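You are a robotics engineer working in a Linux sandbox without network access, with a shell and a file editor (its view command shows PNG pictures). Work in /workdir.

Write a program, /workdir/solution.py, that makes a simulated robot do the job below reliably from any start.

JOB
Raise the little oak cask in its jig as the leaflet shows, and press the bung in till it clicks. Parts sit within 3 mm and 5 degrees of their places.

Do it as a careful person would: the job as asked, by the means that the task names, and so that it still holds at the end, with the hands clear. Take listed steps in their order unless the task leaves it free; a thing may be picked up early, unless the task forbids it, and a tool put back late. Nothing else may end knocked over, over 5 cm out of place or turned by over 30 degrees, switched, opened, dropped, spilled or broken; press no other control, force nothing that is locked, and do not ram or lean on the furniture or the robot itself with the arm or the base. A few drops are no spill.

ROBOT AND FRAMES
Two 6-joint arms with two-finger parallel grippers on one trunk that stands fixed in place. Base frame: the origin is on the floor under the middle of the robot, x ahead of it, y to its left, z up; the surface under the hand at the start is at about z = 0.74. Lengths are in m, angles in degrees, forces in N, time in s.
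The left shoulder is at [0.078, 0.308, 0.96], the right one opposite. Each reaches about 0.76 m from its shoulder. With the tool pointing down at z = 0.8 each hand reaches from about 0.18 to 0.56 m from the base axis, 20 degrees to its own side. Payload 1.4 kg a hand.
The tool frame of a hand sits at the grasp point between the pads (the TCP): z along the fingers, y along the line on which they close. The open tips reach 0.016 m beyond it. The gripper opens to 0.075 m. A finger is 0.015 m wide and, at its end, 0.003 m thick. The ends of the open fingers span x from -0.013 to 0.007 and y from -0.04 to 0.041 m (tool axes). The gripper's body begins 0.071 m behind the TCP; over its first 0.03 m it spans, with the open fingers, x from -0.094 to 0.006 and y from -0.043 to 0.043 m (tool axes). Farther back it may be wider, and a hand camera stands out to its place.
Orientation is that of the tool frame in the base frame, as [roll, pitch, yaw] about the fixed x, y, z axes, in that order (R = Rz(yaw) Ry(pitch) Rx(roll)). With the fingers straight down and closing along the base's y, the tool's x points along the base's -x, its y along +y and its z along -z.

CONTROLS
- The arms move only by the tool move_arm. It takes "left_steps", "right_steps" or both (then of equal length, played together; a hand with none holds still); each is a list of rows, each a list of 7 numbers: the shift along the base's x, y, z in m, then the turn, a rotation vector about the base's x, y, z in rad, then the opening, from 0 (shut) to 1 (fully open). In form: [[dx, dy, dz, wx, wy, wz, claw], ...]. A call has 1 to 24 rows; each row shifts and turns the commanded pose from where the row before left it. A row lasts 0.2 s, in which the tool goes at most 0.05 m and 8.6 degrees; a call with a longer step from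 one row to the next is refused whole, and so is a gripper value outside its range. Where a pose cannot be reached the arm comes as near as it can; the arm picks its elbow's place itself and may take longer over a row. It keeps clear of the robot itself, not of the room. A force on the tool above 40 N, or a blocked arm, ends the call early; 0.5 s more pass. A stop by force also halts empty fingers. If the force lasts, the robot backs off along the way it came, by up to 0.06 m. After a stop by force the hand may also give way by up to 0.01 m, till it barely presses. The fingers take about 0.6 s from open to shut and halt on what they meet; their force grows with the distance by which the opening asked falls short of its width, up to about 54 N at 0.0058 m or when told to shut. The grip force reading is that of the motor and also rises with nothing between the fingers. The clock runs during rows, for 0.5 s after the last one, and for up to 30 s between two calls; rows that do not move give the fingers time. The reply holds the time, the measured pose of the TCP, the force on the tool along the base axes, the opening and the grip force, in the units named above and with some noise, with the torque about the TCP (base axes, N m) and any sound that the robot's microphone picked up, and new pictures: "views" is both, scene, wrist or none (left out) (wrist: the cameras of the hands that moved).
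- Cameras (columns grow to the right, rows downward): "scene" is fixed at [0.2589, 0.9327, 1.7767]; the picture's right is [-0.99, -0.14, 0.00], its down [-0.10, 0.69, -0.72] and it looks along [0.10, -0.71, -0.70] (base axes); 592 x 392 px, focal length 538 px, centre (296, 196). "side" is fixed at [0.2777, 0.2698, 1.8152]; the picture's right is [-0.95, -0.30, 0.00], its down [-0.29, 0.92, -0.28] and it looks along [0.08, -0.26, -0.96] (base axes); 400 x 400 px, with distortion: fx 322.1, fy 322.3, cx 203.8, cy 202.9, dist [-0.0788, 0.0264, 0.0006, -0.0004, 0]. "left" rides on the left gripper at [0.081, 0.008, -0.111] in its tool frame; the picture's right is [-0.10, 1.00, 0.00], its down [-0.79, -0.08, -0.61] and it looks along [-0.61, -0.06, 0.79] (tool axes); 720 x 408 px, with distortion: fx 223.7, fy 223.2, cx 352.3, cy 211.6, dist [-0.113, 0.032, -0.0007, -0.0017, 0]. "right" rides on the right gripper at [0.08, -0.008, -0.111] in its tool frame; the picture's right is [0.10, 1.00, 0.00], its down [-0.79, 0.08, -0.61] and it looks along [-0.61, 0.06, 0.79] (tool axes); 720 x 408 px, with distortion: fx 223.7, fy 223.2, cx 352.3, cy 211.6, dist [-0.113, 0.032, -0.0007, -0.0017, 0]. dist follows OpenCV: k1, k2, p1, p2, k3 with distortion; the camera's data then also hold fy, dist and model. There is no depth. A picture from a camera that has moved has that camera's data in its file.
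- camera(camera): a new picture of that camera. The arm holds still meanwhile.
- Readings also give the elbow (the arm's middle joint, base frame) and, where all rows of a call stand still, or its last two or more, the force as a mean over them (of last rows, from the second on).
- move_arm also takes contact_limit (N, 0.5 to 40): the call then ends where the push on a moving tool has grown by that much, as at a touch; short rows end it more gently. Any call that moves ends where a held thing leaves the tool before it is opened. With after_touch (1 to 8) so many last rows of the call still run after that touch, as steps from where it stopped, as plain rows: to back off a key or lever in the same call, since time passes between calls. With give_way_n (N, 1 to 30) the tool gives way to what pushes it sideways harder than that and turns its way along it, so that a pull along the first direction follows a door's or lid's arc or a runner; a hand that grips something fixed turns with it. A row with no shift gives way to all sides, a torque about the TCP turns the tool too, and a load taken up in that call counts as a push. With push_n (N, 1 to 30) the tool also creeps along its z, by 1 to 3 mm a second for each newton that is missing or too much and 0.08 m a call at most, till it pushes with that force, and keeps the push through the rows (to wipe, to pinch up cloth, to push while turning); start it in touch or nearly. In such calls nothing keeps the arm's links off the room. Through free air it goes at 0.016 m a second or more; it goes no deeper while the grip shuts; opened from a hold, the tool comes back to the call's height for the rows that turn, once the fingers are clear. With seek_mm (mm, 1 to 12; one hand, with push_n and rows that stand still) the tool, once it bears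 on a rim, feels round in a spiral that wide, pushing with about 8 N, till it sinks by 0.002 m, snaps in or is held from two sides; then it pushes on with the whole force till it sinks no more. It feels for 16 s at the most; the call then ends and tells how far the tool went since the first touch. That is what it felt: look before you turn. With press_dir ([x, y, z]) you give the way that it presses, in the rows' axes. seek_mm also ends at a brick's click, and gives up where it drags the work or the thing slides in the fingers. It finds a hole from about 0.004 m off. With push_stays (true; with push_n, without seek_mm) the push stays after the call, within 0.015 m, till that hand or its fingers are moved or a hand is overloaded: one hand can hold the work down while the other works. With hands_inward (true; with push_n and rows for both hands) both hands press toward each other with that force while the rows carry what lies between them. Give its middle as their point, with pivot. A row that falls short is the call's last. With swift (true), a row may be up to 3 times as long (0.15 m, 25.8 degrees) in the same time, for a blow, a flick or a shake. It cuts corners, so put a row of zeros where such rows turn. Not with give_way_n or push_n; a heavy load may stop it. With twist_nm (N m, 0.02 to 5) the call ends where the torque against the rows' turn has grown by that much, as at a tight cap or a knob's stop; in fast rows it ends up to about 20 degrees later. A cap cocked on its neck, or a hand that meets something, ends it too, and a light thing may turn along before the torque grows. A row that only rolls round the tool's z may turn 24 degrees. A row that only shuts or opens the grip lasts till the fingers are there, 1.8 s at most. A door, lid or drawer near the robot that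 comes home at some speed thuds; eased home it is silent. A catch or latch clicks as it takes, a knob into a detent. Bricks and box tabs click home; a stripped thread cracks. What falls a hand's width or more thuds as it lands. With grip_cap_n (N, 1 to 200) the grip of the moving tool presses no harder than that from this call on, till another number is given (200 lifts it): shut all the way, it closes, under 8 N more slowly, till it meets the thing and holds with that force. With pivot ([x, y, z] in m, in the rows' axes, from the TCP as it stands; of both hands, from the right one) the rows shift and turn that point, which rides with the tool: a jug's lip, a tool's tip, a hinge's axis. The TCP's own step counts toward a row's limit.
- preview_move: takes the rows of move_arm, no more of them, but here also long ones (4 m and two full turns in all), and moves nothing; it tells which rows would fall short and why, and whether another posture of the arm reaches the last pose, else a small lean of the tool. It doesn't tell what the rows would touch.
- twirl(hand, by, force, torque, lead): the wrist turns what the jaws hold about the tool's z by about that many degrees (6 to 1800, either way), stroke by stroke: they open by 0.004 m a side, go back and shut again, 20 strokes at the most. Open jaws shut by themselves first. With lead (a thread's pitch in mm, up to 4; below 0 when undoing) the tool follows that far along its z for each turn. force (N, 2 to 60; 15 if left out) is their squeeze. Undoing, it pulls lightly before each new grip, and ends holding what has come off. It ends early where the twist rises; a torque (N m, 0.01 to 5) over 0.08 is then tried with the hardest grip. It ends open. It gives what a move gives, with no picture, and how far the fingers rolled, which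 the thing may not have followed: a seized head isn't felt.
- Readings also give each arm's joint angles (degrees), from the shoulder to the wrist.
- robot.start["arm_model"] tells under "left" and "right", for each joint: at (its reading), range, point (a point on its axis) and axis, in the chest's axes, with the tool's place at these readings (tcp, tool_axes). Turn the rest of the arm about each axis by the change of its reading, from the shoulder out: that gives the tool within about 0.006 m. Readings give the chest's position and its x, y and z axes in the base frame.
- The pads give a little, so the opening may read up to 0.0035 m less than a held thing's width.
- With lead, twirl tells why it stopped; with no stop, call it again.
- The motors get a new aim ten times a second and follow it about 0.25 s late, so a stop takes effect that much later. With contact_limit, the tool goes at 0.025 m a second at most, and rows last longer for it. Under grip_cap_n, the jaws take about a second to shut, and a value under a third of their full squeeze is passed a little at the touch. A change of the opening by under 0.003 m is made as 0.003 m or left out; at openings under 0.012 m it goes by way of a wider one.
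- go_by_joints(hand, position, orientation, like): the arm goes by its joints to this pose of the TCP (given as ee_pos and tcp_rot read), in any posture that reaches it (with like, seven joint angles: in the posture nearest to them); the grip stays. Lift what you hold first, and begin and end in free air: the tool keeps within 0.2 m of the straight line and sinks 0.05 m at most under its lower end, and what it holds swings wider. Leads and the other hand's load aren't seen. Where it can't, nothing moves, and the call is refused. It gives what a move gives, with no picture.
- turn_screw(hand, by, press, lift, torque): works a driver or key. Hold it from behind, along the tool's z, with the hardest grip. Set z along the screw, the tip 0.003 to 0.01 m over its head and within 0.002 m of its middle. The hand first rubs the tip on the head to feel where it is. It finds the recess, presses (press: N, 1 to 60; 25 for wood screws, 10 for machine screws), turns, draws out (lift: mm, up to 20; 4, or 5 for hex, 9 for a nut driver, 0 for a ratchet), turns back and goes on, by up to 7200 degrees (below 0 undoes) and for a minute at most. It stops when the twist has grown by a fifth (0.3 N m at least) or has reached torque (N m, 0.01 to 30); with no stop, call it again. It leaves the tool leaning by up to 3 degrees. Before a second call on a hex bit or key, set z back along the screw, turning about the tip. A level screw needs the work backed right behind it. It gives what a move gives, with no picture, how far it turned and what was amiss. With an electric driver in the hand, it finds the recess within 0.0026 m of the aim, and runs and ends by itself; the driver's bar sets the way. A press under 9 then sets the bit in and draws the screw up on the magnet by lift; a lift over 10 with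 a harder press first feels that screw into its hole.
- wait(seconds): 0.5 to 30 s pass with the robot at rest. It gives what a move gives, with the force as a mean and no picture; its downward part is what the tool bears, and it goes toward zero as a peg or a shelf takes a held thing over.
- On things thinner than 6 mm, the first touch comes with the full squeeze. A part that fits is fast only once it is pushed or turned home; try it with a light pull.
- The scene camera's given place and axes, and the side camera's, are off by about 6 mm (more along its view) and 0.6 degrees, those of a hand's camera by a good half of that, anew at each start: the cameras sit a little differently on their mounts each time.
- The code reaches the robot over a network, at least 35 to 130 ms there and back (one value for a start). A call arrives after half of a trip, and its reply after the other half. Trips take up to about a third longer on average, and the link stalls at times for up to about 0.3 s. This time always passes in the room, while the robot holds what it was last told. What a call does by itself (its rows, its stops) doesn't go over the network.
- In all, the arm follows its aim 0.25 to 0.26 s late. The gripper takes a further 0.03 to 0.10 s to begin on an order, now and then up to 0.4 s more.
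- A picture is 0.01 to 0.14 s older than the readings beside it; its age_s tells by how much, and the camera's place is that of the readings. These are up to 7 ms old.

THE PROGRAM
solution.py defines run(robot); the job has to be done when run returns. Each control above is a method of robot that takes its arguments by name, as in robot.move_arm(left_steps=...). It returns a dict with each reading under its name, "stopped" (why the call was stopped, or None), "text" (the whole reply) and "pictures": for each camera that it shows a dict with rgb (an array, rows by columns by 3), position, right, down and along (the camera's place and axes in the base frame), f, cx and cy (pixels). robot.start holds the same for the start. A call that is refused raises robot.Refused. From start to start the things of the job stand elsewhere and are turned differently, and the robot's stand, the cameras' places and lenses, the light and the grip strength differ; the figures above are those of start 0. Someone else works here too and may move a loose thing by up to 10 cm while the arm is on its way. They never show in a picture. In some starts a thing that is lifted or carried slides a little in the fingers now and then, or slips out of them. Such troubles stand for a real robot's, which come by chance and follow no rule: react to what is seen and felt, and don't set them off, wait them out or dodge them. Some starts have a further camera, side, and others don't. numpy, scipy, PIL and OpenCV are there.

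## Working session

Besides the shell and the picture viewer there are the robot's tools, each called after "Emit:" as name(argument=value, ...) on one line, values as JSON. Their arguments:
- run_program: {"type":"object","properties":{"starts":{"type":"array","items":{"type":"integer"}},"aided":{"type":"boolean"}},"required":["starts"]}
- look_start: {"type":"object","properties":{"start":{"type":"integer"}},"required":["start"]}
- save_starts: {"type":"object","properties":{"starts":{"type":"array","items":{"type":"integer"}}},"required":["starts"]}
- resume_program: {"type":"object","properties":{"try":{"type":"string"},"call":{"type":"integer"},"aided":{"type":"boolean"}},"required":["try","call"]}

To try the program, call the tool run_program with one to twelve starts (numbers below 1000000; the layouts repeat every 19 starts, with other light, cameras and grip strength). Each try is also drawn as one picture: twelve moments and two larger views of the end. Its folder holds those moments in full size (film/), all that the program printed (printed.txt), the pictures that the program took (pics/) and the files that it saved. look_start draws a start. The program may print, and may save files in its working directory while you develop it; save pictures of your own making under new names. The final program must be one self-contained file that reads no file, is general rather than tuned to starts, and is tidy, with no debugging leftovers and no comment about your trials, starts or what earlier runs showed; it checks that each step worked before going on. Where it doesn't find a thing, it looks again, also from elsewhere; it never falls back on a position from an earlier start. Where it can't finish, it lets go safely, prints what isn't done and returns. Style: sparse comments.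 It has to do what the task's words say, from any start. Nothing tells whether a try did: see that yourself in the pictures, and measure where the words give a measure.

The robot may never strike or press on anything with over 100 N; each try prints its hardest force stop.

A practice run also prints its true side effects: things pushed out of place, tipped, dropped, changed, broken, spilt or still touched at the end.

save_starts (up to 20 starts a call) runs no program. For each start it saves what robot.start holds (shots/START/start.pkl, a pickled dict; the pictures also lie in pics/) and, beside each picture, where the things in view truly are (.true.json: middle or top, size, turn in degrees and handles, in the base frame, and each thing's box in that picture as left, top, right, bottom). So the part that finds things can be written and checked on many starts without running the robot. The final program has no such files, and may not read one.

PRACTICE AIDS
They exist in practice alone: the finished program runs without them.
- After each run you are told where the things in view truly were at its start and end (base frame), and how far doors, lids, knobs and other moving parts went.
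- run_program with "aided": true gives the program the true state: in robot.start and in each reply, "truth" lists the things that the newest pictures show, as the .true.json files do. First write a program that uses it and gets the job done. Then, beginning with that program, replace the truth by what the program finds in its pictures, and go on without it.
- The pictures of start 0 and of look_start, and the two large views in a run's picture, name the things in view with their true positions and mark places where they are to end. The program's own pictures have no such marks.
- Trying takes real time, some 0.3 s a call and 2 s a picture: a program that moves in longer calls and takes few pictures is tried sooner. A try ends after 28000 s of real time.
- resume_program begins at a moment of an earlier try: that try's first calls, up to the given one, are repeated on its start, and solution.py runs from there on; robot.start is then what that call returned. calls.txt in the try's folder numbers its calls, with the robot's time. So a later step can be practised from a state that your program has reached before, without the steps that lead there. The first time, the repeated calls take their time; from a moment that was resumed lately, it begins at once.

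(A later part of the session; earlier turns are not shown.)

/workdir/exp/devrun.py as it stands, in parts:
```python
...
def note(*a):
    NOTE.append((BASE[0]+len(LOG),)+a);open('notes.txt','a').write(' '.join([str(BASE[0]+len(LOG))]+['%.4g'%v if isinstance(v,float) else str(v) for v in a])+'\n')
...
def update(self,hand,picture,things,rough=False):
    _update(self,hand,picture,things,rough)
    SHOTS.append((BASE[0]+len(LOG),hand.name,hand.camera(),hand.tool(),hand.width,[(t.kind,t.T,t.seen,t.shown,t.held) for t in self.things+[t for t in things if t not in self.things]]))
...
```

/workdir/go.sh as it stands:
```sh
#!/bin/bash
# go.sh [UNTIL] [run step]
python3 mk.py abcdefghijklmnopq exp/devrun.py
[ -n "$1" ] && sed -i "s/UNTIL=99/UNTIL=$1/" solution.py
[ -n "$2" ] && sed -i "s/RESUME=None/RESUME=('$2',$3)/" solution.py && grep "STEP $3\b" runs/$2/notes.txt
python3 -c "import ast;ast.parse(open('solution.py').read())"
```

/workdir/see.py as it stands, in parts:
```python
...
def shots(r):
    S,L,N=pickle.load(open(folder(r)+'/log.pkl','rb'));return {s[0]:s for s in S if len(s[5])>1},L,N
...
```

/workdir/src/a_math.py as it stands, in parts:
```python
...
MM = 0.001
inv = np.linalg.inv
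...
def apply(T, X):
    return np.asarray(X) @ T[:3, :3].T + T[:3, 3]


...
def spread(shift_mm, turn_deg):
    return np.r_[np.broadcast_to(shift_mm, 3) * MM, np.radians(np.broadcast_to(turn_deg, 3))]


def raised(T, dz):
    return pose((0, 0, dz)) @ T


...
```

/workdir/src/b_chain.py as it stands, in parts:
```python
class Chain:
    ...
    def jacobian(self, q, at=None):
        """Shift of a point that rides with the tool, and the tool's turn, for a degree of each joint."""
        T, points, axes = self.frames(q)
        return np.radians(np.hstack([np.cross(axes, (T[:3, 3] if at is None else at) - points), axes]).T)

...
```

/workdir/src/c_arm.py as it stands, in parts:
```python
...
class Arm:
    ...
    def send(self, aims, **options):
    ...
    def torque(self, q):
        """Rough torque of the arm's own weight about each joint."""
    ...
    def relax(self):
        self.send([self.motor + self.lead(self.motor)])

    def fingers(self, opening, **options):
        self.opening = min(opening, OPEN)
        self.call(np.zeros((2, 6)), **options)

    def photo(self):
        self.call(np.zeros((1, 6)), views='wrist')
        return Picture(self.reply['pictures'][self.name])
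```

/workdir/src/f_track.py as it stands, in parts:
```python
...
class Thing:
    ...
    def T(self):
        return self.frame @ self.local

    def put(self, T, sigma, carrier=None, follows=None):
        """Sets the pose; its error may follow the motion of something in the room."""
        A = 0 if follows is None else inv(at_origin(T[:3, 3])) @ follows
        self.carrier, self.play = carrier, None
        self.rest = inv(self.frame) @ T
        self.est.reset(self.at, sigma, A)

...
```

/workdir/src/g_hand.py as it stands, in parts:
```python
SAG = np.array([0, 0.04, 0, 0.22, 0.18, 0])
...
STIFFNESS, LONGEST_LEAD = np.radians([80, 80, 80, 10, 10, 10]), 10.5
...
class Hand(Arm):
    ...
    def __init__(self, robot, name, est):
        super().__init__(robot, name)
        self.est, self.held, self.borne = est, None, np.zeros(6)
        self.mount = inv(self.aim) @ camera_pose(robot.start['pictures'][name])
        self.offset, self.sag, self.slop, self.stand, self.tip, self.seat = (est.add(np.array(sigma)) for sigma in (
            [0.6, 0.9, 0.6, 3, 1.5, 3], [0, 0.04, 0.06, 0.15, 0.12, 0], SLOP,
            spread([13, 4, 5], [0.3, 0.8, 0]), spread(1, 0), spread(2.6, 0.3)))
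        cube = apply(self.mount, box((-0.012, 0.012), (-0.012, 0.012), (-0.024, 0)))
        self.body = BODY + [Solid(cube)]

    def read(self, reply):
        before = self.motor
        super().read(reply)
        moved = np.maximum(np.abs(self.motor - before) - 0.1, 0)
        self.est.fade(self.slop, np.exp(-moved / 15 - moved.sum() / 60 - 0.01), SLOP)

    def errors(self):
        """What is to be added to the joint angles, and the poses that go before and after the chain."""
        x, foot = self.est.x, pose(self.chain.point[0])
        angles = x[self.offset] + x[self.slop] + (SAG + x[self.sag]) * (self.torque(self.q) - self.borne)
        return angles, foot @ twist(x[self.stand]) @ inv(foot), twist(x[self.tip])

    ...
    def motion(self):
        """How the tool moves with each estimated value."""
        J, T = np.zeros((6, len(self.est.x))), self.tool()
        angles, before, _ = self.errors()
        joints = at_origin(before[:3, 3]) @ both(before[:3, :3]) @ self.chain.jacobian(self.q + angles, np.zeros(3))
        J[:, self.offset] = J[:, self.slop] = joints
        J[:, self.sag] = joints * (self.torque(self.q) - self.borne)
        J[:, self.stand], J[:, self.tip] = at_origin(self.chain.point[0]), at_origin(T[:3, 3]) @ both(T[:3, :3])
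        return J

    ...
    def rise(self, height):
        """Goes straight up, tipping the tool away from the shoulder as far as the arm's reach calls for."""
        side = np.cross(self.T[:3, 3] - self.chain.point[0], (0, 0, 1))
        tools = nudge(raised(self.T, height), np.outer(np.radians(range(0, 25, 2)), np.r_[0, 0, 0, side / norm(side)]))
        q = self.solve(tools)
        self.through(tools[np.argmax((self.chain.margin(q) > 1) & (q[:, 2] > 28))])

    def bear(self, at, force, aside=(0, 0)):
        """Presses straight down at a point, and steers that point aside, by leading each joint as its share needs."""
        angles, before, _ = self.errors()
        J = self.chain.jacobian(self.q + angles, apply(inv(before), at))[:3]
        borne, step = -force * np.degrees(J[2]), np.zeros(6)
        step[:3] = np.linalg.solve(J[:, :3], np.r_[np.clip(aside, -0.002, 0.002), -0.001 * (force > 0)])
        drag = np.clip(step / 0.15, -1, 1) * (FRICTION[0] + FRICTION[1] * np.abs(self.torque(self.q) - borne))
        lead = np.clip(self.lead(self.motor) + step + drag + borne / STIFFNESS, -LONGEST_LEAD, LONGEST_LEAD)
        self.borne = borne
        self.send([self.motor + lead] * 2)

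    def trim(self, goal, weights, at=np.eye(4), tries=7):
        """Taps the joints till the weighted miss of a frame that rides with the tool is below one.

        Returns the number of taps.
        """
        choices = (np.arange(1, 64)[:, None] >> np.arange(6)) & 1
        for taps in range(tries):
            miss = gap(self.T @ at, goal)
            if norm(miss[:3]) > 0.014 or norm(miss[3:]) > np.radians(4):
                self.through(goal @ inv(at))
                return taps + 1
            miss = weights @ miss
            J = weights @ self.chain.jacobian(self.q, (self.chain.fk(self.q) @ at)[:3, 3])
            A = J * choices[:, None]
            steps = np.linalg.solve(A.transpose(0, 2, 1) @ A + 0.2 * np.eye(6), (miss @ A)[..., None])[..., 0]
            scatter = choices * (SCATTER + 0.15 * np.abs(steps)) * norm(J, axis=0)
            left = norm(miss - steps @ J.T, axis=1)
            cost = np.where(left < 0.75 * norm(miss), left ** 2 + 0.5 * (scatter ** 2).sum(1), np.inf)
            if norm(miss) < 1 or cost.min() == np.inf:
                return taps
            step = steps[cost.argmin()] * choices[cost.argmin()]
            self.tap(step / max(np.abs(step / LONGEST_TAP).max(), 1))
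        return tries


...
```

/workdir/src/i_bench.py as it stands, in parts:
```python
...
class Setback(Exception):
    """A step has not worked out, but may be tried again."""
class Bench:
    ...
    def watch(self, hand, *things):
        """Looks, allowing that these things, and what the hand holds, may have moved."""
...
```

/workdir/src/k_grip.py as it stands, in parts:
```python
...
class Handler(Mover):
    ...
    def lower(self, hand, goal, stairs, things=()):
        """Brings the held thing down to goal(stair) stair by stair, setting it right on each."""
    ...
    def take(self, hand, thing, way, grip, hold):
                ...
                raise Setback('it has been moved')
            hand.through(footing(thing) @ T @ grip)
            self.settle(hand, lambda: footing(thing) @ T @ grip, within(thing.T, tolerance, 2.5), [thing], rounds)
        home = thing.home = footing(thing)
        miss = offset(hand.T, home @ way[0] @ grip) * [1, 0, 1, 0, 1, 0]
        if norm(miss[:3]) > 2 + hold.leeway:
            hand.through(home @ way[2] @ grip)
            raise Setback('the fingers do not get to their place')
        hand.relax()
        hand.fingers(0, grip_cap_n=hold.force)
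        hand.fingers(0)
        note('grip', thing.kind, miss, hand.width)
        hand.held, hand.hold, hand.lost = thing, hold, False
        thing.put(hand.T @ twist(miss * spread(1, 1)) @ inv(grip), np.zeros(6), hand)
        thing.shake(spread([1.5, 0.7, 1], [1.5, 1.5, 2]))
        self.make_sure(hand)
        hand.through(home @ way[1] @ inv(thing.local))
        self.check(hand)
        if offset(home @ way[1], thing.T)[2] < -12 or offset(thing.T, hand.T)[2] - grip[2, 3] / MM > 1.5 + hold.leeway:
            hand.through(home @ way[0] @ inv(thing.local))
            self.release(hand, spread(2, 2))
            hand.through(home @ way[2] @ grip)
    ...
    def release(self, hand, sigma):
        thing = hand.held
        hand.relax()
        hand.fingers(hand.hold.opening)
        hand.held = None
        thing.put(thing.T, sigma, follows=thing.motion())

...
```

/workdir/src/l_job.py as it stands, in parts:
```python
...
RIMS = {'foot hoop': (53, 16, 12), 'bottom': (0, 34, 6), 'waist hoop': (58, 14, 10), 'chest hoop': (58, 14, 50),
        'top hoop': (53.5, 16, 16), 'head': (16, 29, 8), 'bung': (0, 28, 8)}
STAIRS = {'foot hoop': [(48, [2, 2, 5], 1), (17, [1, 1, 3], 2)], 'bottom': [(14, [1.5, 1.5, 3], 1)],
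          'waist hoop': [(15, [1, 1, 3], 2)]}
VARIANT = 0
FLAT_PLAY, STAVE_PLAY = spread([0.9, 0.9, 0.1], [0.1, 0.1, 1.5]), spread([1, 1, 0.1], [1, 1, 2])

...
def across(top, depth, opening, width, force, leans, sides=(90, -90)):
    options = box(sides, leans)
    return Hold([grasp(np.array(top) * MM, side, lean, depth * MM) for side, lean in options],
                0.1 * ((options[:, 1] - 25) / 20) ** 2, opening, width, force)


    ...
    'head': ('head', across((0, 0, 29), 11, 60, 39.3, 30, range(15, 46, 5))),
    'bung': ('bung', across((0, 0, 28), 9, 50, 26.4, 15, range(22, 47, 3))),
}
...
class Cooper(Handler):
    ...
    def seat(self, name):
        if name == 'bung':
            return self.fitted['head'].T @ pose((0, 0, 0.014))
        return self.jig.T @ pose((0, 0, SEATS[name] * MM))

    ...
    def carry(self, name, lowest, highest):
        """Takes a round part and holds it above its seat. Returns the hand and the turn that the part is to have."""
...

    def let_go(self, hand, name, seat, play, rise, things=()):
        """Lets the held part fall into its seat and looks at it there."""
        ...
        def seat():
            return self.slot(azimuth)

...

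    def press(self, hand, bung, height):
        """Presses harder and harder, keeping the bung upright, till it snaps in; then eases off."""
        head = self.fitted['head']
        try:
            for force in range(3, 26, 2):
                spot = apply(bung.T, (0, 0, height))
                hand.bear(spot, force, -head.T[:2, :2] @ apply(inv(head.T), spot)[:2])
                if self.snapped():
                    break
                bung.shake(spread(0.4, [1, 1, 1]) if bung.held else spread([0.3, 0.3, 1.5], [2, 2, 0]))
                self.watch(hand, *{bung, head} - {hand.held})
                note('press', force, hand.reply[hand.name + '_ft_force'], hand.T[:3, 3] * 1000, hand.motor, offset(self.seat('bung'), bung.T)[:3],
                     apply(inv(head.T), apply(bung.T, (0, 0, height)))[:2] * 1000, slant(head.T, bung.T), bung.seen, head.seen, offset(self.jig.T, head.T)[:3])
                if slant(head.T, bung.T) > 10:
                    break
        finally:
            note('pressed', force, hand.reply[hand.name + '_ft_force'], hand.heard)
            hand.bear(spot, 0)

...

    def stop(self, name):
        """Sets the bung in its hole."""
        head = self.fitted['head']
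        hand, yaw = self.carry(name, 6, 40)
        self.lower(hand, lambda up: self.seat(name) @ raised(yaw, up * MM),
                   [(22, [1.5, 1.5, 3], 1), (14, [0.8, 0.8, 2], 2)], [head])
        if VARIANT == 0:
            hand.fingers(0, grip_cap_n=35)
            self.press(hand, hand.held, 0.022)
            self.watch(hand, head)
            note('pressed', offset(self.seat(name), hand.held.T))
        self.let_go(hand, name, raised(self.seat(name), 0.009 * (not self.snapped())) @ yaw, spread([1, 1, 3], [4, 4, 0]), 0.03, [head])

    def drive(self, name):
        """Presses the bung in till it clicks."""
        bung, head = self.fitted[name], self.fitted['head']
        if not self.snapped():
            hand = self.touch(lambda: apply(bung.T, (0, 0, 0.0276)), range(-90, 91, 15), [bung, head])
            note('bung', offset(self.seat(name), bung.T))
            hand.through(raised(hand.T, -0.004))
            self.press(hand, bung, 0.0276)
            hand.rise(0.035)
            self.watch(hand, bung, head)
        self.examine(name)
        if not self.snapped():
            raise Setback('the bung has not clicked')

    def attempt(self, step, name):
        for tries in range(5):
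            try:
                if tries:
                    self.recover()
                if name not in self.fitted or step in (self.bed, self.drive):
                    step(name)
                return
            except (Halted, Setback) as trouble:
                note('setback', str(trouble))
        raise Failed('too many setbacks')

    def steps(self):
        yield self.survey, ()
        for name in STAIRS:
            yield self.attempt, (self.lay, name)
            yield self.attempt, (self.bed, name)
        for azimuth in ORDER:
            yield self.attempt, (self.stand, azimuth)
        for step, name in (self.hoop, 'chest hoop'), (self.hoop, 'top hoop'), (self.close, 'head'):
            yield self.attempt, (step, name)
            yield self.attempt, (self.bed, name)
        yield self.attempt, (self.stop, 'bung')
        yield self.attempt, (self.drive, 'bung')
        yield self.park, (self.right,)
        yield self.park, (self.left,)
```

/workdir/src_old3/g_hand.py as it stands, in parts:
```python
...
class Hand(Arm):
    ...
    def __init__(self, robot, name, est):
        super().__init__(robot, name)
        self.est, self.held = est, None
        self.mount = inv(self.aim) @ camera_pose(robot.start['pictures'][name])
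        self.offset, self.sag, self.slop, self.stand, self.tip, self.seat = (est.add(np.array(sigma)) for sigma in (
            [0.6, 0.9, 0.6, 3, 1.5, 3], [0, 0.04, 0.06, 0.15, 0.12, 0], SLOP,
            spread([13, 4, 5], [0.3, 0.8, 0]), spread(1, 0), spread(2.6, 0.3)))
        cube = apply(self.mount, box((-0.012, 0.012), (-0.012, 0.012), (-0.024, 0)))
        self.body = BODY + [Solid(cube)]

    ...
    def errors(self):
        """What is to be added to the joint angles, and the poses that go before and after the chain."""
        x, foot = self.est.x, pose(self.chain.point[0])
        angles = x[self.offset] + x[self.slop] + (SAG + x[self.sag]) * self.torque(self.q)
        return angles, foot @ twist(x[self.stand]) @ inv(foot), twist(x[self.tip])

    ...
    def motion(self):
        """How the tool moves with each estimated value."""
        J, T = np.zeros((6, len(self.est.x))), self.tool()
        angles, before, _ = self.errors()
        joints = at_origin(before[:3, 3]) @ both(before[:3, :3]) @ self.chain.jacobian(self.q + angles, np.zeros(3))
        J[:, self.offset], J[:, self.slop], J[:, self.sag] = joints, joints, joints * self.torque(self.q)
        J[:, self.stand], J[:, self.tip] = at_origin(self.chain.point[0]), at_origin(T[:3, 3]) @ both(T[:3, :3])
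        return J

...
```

```bash
cd /workdir; for s in 0 1 9 4 8 6; do echo "=== $s" $(grep VARIANT runs/023_start$s/notes.txt); sed -n '/STEP 2/,$p' runs/023_start$s/notes.txt | grep -v "held\|way\|STEP" | cut -c1-220 | head -42; done
```

```text
=== 0 0 VARIANT 0
44 plan 0.0003915 right bung [ 485.5 -469.4] lean 25 [  -0.   -0. -110.]
56 grip bung [ 0.4  0.   0.4  0.  -0.5  0. ] 0.026
67 stair 22 [ 0.6  1.   2.3  0.5 -0.1  0.1] 0.9892
74 stair 14 [-0.3 -0.4  0.3 -0.3 -0.1  0.3] 0.812
77 press 3 [-5.9, -3.6, 2.1] [538.4 -48.2 821.9] [28.3 54.4 60.7 41.2 90.3 -5.1] [ 0.3  1.5 12.9] [0.4 1.2] 0.8201 0.9206 0.9207 [0.6 0.4 0.3]
79 press 5 [-4.8, -2.0, 2.8] [539.9 -47.5 818.6] [28.2 55.1 60.1 41.1 90.3 -5.1] [ 0.3 -1.4  9.6] [ 0.3 -1.7] 0.8252 0.9464 0.8861 [-0.4 -0.2  0.3]
81 press 7 [1.8, 1.5, 3.9] [539.9 -47.6 818.6] [28.2 55.1 60.2 41.1 90.2 -5.1] [ 0.3 -1.8  9.4] [ 0.2 -2.1] 0.6783 0.9543 0.8581 [-0.6 -0.4  0.3]
83 press 9 [1.7, 0.5, 4.9] [537.5 -48.8 815. ] [28.2 55.1 60.9 40.9 90.2 -5.1] [ 0.1 -1.   5.8] [ 0.2 -1.4] 0.9339 0.9155 0.7961 [-2.4 -1.2  0.3]
85 press 11 [0.4, 0.7, 6.9] [537.5 -48.7 814.5] [28.2 55.2 61.  40.8 90.2 -5.1] [-0.  -1.8  5.2] [ 0.1 -2.2] 1.031 0.9613 0.9329 [-3.1 -1.4  0.3]
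87 press 13 [2.9, 1.8, 10.3] [537.4 -48.6 813.6] [28.3 55.2 61.3 40.6 90.3 -5.1] [ 0.  -1.9  4.3] [ 0.1 -2.2] 0.9457 0.984 0.9114 [-3.3 -1.4  0.4]
89 press 15 [3.3, 1.9, 13.0] [537.3 -48.7 813. ] [28.3 55.3 61.5 40.5 90.2 -5.1] [-0.1 -1.8  3.7] [-0.  -2.2] 0.9591 0.9568 0.9594 [-3.3 -1.4  0.4]
91 press 17 [2.4, 1.1, 15.5] [537.2 -48.8 812.3] [28.3 55.2 61.8 40.3 90.2 -5.1] [-0.1 -1.8  3. ] [-0.1 -2.1] 0.7887 0.9915 0.9417 [-3.3 -1.4  0.4]
93 press 19 [0.7, 0.7, 17.2] [537.3 -48.7 812.1] [28.4 55.3 61.8 40.4 90.2 -5.1] [-0.  -1.9  2.8] [-0.1 -2.2] 0.746 0.9925 0.9495 [-3.3 -1.5  0.4]
94 pressed 21 [1.3, 0.5, 18.0] snap
96 pressed [ -0.1  -0.9  -0.4  -0.1  -0.9 179.3]
100 let go bung 0.9698 47 [-0.3  0.3 -0.4 -0.3 -0.4  0. ]
102 examined bung 0.964 43 [ 0.1 -0.5 -0.5] 0.4498
=== 1 0 VARIANT 0
82 plan 0.0008062 right bung [ 504.4 -459.7] lean 25 [  -0.   -0. -100.]
96 grip bung [ 1.4  0.   0.6  0.  -0.5  0. ] 0.0264
104 stair 22 [-1.1 -0.   0.2 -0.4  0.4 -0.2] 0.9112
114 stair 14 [-0.2 -0.2  0.2 -0.9  0.4  0.2] 0.8568
117 press 3 [-1.2, -1.9, 3.0] [533.6 -49.6 822.4] [27.8 56.7 57.6 41.5 89.3 -2.5] [ 0.3  1.1 12.5] [0.2 0.6] 1.349 0.9245 0.803 [1.2 0.8 0.2]
119 press 5 [-5.8, -2.5, 5.0] [533.7 -49.7 822.4] [27.8 56.9 57.2 41.9 89.2 -2.5] [ 0.3  0.9 12.5] [0.2 0.4] 1.388 0.9603 0.7573 [1.2 0.8 0.2]
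121 press 7 [-4.4, -2.1, 6.2] [534.  -49.6 822.3] [27.7 57.1 57.  42.  89.2 -2.5] [ 0.4  0.6 12.3] [0.1 0.1] 1.457 0.9705 0.7865 [1.2 0.8 0.2]
123 press 9 [-0.9, -0.8, 8.6] [534.1 -49.4 822.3] [27.8 57.3 56.8 42.2 89.3 -2.5] [ 0.3  0.4 12.2] [ 0.1 -0.1] 1.502 0.9739 0.7675 [1.2 0.9 0.2]
125 press 11 [-1.9, -0.6, 8.0] [534.8 -49.1 814.8] [27.9 58.3 56.7 41.6 89.3 -2.5] [ 0.3 -1.7  4.8] [ 0.1 -2.5] 2.264 0.8907 0.6925 [-0.4 -0.2  0.2]
127 press 13 [4.0, 2.7, 11.6] [534.8 -49.2 814.1] [27.9 58.2 57.  41.3 89.3 -2.5] [ 0.1 -2.5  4.1] [-0.  -3.3] 2.094 0.9267 0.8437 [-1.2 -0.5  0.3]
129 press 15 [3.9, 1.6, 13.8] [534.7 -49.4 813.6] [27.8 58.1 57.3 41.1 89.3 -2.6] [-0.2 -2.6  3.7] [-0.2 -3.4] 2.124 0.9651 0.7679 [-1.4 -0.6  0.3]
131 press 17 [2.7, 1.3, 14.9] [534.7 -49.3 813.2] [27.8 58.2 57.4 41.1 89.3 -2.6] [-0.  -2.6  3.4] [-0.1 -3.4] 2.245 0.9311 0.8853 [-1.5 -0.7  0.3]
133 press 19 [2.5, 1.2, 18.0] [534.8 -49.4 812.6] [27.7 58.2 57.6 40.9 89.3 -2.6] [-0.1 -2.5  2.9] [-0.2 -3.3] 2.22 0.9257 0.8883 [-1.5 -0.6  0.3]
134 pressed 21 [1.7, 0.2, 18.5] snap
136 pressed [  0.   -2.1  -0.6  -0.2  -2.8 178.8]
140 let go bung 0.9573 59 [ 0.2  1.2  0.1 -1.8 -0.4 -0. ]
142 examined bung 0.9263 55 [-0.3 -1.2 -0.2] 1.655
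=== 9 0 VARIANT 0
45 plan 0.0002263 right bung [ 492.3 -461.3] lean 25 [  -0.   -0. -110.]
59 grip bung [ 0.1  0.  -0.5  0.  -0.1  0. ] 0.0262
67 stair 22 [-0.6  0.1 -2.6 -0.2 -0.1  0.1] 0.8846
70 stair 14 [-0.   0.1 -1.8 -0.3 -0.2  0.2] 0.8562
73 press 3 [-1.7, -0.7, 1.2] [540.3 -50.4 820.2] [28.6 52.8 64.5 36.9 90.1 -4.2] [ 0.  -0.1 11.9] [ 0.1 -0.1] 0.2627 0.9257 0.8063 [1.2 0.5 0.2]
75 press 5 [-1.5, -0.3, 3.6] [540.7 -50.2 819.4] [28.5 52.9 64.5 36.7 90.1 -4.2] [ 0.1 -0.6 11.2] [ 0.1 -0.6] 0.1083 0.9371 0.7784 [1.1 0.5 0.2]
77 press 7 [2.6, 1.2, 4.9] [541.4 -49.5 816.7] [28.6 53.2 64.7 36.1 90.  -4.2] [ 0.3 -2.7  8.5] [ 0.3 -2.5] 0.5586 0.9163 0.7726 [0.3 0.2 0.2]
79 press 9 [5.4, 1.8, 6.1] [540.  -50.4 812.6] [28.5 53.1 65.8 35.2 90.  -4.2] [ 0.3 -2.5  4.4] [ 0.2 -2.3] 0.4275 0.9579 0.8193 [-0.9 -0.5  0.2]
81 press 11 [4.9, 2.3, 8.8] [539.9 -50.3 811.9] [28.5 53.1 66.2 34.8 90.  -4.1] [ 0.5 -2.9  3.8] [ 0.4 -2.6] 0.6126 0.958 0.9039 [-1.3 -0.7  0.3]
83 press 13 [3.1, 1.5, 10.2] [539.9 -50.4 811.6] [28.5 53.  66.6 34.4 90.  -4.2] [ 0.2 -2.9  3.4] [ 0.2 -2.6] 0.8932 0.9563 0.8132 [-1.4 -0.7  0.3]
85 press 15 [3.1, 1.8, 12.9] [539.7 -50.4 811.2] [28.5 53.  66.9 34.2 89.9 -4.1] [ 0.3 -3.1  2.9] [ 0.2 -2.6] 1.305 0.9577 0.8396 [-1.4 -0.8  0.3]
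87 press 17 [2.8, 1.6, 14.1] [539.6 -50.4 811. ] [28.5 52.9 67.2 34.  89.9 -4.1] [ 0.3 -3.1  2.8] [ 0.2 -2.5] 1.485 0.9252 0.8312 [-1.4 -0.7  0.3]
88 pressed 19 [0.7, 1.4, 15.0] snap
90 pressed [   0.3   -3.2   -1.2    0.    -3.  -179.2]
94 let go bung 0.9524 59 [ 0.   0.6  0.6  1.1 -0.1  0. ]
96 examined bung 0.9546 57 [-0.  -0.8 -0.2] 0.45
=== 4 0 VARIANT 1
49 plan 0.1449 right bung [ 629.  -430.9] lean 28 [ 0.  0. 80.]
60 grip bung [ 0.6  0.  -0.9  0.  -0.2  0. ] 0.0264
68 stair 22 [ 0.2 -0.9  2.  -0.3  0.1  0.1] 0.9687
80 stair 14 [-0.1 -0.5  1.   0.2  0.1  0.5] 0.8466
84 let go bung 0.891 51 [ 0.5 -0.3 -2.3 11.2  1.2  0. ]
84 touch right 0.008887 25
97 bung [  -0.3    0.7    6.4    0.9  -15.2 -179.1]
100 press 3 [3.6, 2.3, 2.0] [545.9 -47.5 821.7] [26.9 55.4 59.6 40.1 87.2 -0.2] [-0.4  0.8  6.1] [-0.7  5.1] 9.037 0.8339 0.8615 [0.7 0.8 1.1]
102 press 5 [5.4, 2.9, 4.9] [545.7 -48.1 821.5] [26.8 55.4 59.8 40.  87.3 -0.2] [-0.3  1.2  5.6] [-0.3  5.4] 8.812 0.8847 0.8835 [0.3 0.5 1.1]
104 press 7 [4.1, 2.3, 4.9] [545.3 -48.4 821.4] [26.8 55.3 60.2 39.8 87.4 -0.2] [-0.5  1.9  5.3] [-0.2  6.4] 9.379 0.9171 0.9043 [-0.6 -0.   1. ]
106 press 9 [5.5, 3.1, 6.1] [545.1 -48.6 820.9] [26.8 55.  60.8 39.2 87.4 -0.2] [-0.6  2.5  4.9] [-0.1  7. ] 9.506 0.8406 0.9043 [-1.2 -0.4  1. ]
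108 press 11 [3.5, 1.6, 8.9] [545.5 -48.6 820.8] [26.8 55.  61.2 38.8 87.4 -0.2] [-0.3  2.5  4.9] [0.  7.3] 9.862 0.851 0.914 [-1.4 -0.5  0.9]
110 press 13 [2.4, 0.4, 11.3] [545.8 -49.1 820.9] [26.7 54.8 61.6 38.5 87.5 -0.3] [-0.3  2.5  5.2] [0.5 7.5] 10.6 0.9459 0.8735 [-1.4 -0.4  0.9]
110 pressed 13 [2.4, 0.4, 11.3] 
115 examined bung 0.8348 50 [-0.1  2.3  6. ] 8.7
115 FAIL Setback('the bung has not clicked') [('drive', 1699)]
=== 8 0 VARIANT 1
50 plan 0.000474 right bung [ 511.9 -483.1] lean 25 [  -0.   -0. -110.]
=== 6 0 VARIANT 1
49 plan 0.4425 right bung [ 500.4 -443.4] lean 31 [  0.   0. -10.]
69 grip bung [ 0.3  0.   0.9 -0.  -0.1 -0. ] 0.0262
79 stair 22 [ 0.1  0.1  0.8  0.1 -0.1  0.1] 0.9041
83 stair 14 [-0.1 -0.4 -0.7 -0.3  0.1  0.2] 0.9236
87 let go bung 0.817 48 [-0.   0.1 -1.9 -3.3  0.8  0. ]
87 touch right 0.008781 25
96 bung [ 0.3 -0.2  6.8 -9.6  0.   0.2]
99 press 3 [5.1, 3.0, 2.5] [539.9 -50.5 821.8] [27.9 53.6 62.8 36.9 89.2 -0.7] [0.1 0.4 6. ] [0.3 4.6] 8.933 0.8749 0.8824 [0.2 0.7 1.1]
101 press 5 [5.9, 3.1, 3.7] [539.2 -50.8 821.8] [27.8 53.3 63.5 36.4 89.2 -0.7] [-0.   1.3  5.6] [0.3 5.4] 8.707 0.8302 0.8694 [-0.3  0.2  1.1]
103 press 7 [5.5, 2.8, 4.3] [538.7 -51.1 821.7] [27.7 52.6 65.  35.1 89.2 -0.7] [-0.2  1.9  5.4] [0.3 6. ] 8.635 0.8169 0.8933 [-0.9 -0.1  1. ]
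105 press 9 [2.1, 2.5, 6.9] [538.7 -51.2 821.5] [27.7 52.1 66.2 34.  89.1 -0.7] [-0.4  2.   5.3] [0.4 5.7] 7.799 0.8676 0.915 [-1.1 -0.2  0.9]
107 press 11 [4.5, 2.3, 9.1] [538.9 -51.2 821.4] [27.7 51.7 67.4 32.7 89.2 -0.7] [-0.4  2.1  5.3] [0.4 6.3] 8.926 0.8557 0.8949 [-1.2 -0.2  0.9]
109 press 13 [2.1, 0.9, 10.2] [538.8 -51.3 821.4] [27.7 51.2 68.7 31.7 89.1 -0.7] [-0.5  2.1  5.4] [0.6 6.6] 9.819 0.7859 0.8588 [-1.2 -0.2  0.9]
111 press 15 [2.8, 1.9, 12.7] [538.9 -51.2 821.3] [27.7 51.  69.2 31.2 89.1 -0.7] [-0.5  1.9  5.6] [0.6 6.8] 10.41 0.842 0.8956 [-1.2 -0.2  0.8]
111 pressed 15 [2.8, 1.9, 12.7] 
116 examined bung 0.8337 44 [-0.3  1.4  5.7] 10.03
116 FAIL Setback('the bung has not clicked') [('drive', 1699)]
```

```bash
cd /workdir && tail -5 runs/023_start8/notes.txt && tail -8 runs/023_start8/calls.txt | cut -c1-300; python3 - <<'E'
from see import *
S,L,N=shots('023_start8')
for i in range(52,len(L)):
    k,r=L[i];print(i+1,{a:(len(b) if 'steps' in a else b) for a,b in k.items()},k['right_steps'][-1][-1],r['right_width'],r['right_grip_force'],r['right_ee_pos'],r['stopped'],r.get('heard'))
E
```

```text
46 stair 3 [-0.1 -0.3 -0.4 -0.7 -0.2  0.3] 0.9135
50 let go head 0.8331 243 [-0.6  0.8  0.1  0.   0.   0.2]
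50 STEP 2 () 34
50 plan 0.000474 right bung [ 511.9 -483.1] lean 25 [  -0.   -0. -110.]
59 FAIL Halted('stopped in row 1 (right hand): the held thing left the tool; the commanded pose is now the measured one') [('stop', 1677), ('carry', 1499), ('fetch', 1478), ('take', 1293), ('fingers', 255), ('call', 191)]
52 131.7 s move_arm
53 132.5 s move_arm
54 135.2 s move_arm
55 136.0 s move_arm
56 138.5 s move_arm
57 139.2 s move_arm
58 140.4 s move_arm
59 143.3 s move_arm
53 {'right_steps': 1, 'views': 'wrist'} 0.6666666666666667 0.0495 0.0 [0.5147, -0.4781, 0.8321] None None
54 {'right_steps': 9} 0.6666666666666667 0.0495 0.1 [0.5155, -0.4813, 0.8034] None None
55 {'right_steps': 1, 'views': 'wrist'} 0.6666666666666667 0.0495 0.1 [0.5155, -0.4814, 0.8033] None None
56 {'right_steps': 8} 0.6666666666666667 0.0495 0.0 [0.5147, -0.4813, 0.784] None None
57 {'right_steps': 1, 'views': 'wrist'} 0.6666666666666667 0.0495 0.0 [0.5146, -0.4813, 0.7839] None None
58 {'right_steps': 1} 0.6666666666666667 0.0495 0.1 [0.5149, -0.481, 0.7844] None None
59 {'right_steps': 2, 'grip_cap_n': 15} 0.0 0.0114 0.5 [0.5147, -0.4823, 0.7881] stopped in row 1 (right hand): the held thing left the tool; the commanded pose is now the measured one None
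```

```bash
cd /workdir && export OMP_NUM_THREADS=1 && python3 see.py 023_start8 53,55,57 bung:20 900 3; ls runs/023_start8/film | tail -4
```

```text
08_107s.png
09_122s.png
10_132s.png
11_143s.png
```

View /workdir/v/a.png

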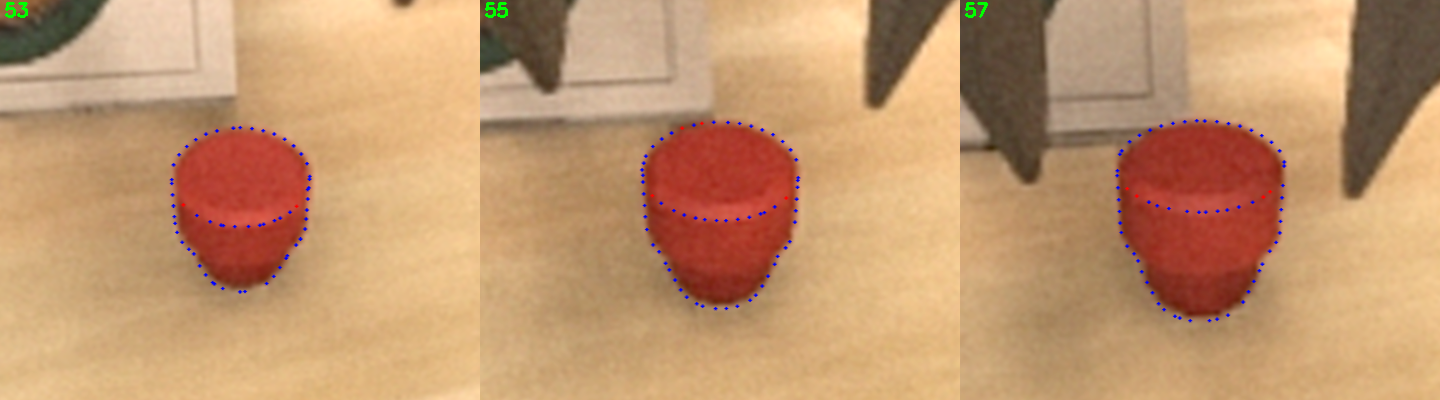

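View /workdir/runs/023_start8/film.png

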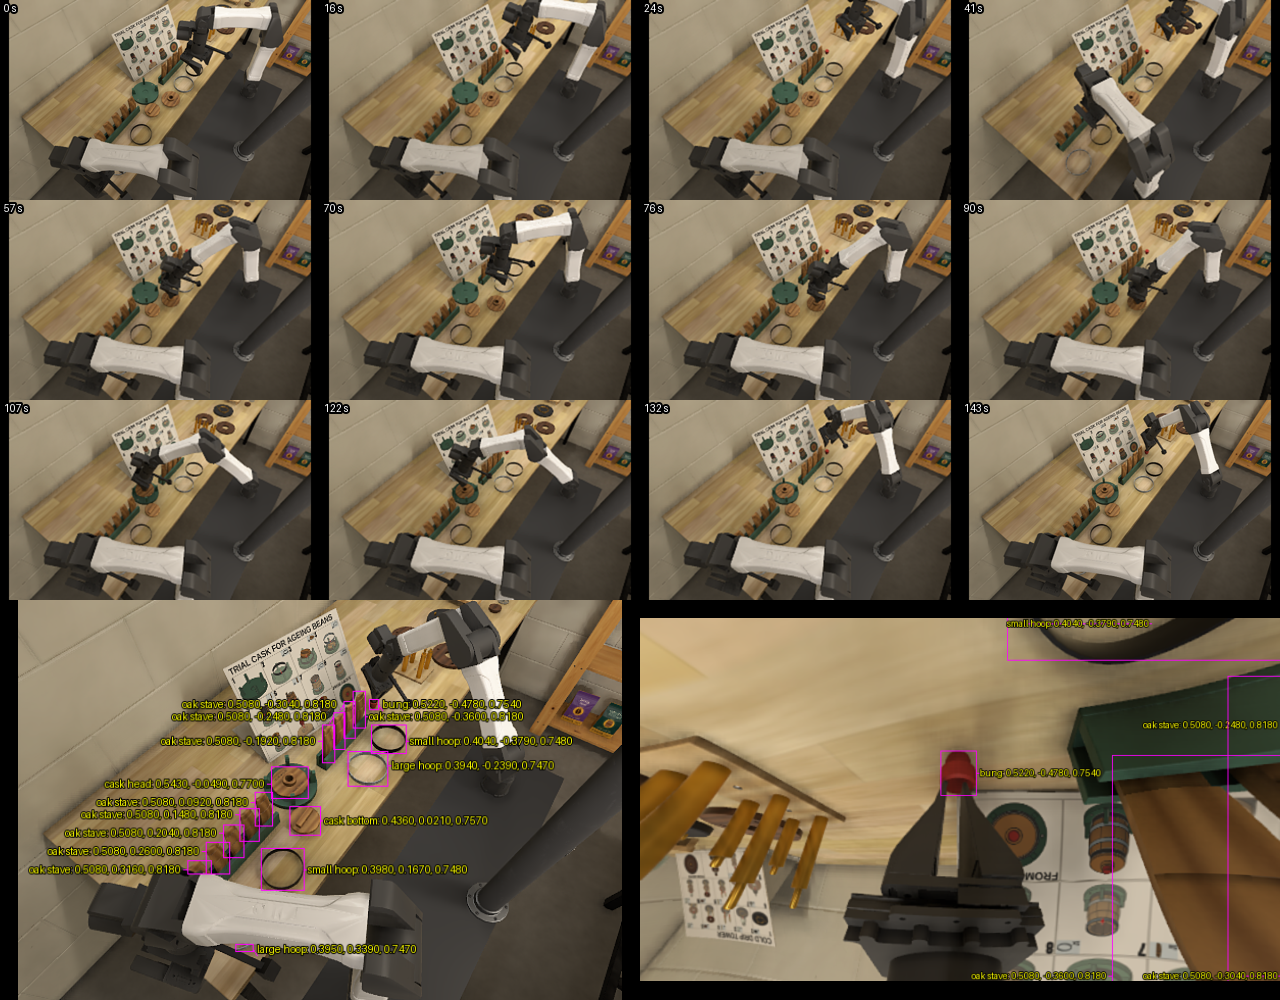

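```bash
cd /workdir && python3 - <<'E'
p='src/g_hand.py';s=open(p).read()
s=s.replace("self.est, self.held, self.borne = est, None, np.zeros(6)\n","self.est, self.held = est, None\n")
s=s.replace("(SAG + x[self.sag]) * (self.torque(self.q) - self.borne)\n","(SAG + x[self.sag]) * self.torque(self.q)\n")
s=s.replace("joints * (self.torque(self.q) - self.borne)","joints * self.torque(self.q)")
a=s.index("    def bear(");b=s.index("    def trim(")
s=s[:a]+'''    def bear(self, at, force):
        """Presses straight down at a point: the shoulder drives, and the other joints only take their share."""
        angles, before, _ = self.errors()
        lever = np.degrees(-self.chain.jacobian(self.q + angles, apply(inv(before), at))[2])
        lead = self.lead(self.motor, np.eye(6)[1] * (force > 0)) + force * lever / STIFFNESS
        self.send([self.motor + np.clip(lead, -LONGEST_LEAD, LONGEST_LEAD)] * 3)

'''+s[b:]
open(p,'w').write(s)
p='src/k_grip.py';s=open(p).read()
s=s.replace('''        hand.relax()
        hand.fingers(0, grip_cap_n=hold.force)
        hand.fingers(0)
        note('grip', thing.kind, miss, hand.width)
        hand.held, hand.hold, hand.lost = thing, hold, False
''','''        hand.relax()
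        hand.held, hand.hold, hand.lost = thing, hold, False
        hand.fingers(0, grip_cap_n=hold.force)
        hand.fingers(0)
        note('grip', thing.kind, miss, hand.width)
''')
open(p,'w').write(s)
p='src/l_job.py';s=open(p).read()
a=s.index("    def press(");b=s.index("    def attempt(")
s=s[:a]+'''    def stop(self, name):
        """Sets the bung in its hole and, still holding it upright, presses harder and harder till it clicks."""
        head = self.fitted['head']
        hand, yaw = self.carry(name, 6, 40)
        bung, hand.heard = hand.held, ''
        self.lower(hand, lambda up: self.seat(name) @ raised(yaw, up * MM),
                   [(22, [1.5, 1.5, 3], 1), (14, [0.8, 0.8, 2], 2)], [head])
        hand.fingers(0, grip_cap_n=35)
        with suppress(Halted):
            for force in range(3, 28, 2):
                hand.bear(apply(bung.T, (0, 0, 0.022)), force)
                note('press', force, hand.reply[hand.name + '_ft_force'], hand.T[:3, 3] * 1000, hand.motor, hand.heard)
                if hand.clicked():
                    break
            hand.bear(apply(bung.T, (0, 0, 0.022)), 0)
        if hand.clicked():
            self.let_go(hand, name, self.seat(name) @ yaw, FLAT_PLAY, 0.03, [head])
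            return
        self.release(hand, spread(1, 1))
        bung.put(raised(self.seat(name), 0.006) @ yaw, spread([1.5, 1.5, 2], [6, 6, 0]))
        hand.rise(0.03)
        self.update(hand, self.watch(hand, head), [bung], rough=True)
        raise Setback('the bung has not clicked')

'''+s[b:]
s=s.replace("step in (self.bed, self.drive)","step == self.bed")
s=s.replace("        yield self.attempt, (self.drive, 'bung')\n","")
s=s.replace("VARIANT = 0\n","")
s=s.replace("across((0, 0, 28), 9, 50, 26.4, 15, range(22, 47, 3))","across((0, 0, 28), 12, 50, 26.4, 15, range(22, 35, 3))")
s=s.replace("""'head': (16, 29, 8), 'bung': (0, 28, 8)}""","""'head': (16, 29, 8)}""")
open(p,'w').write(s)
p='src/c_arm.py';s=open(p).read()
s=s.replace('''    def photo(self):''','''    def clicked(self):
        return 'snap' in self.heard or 'click' in self.heard

    def photo(self):''')
open(p,'w').write(s)
p='src/a_math.py';s=open(p).read()
s="from contextlib import suppress\n"+s
open(p,'w').write(s)
E
./go.sh
```

```text
(no output)
```

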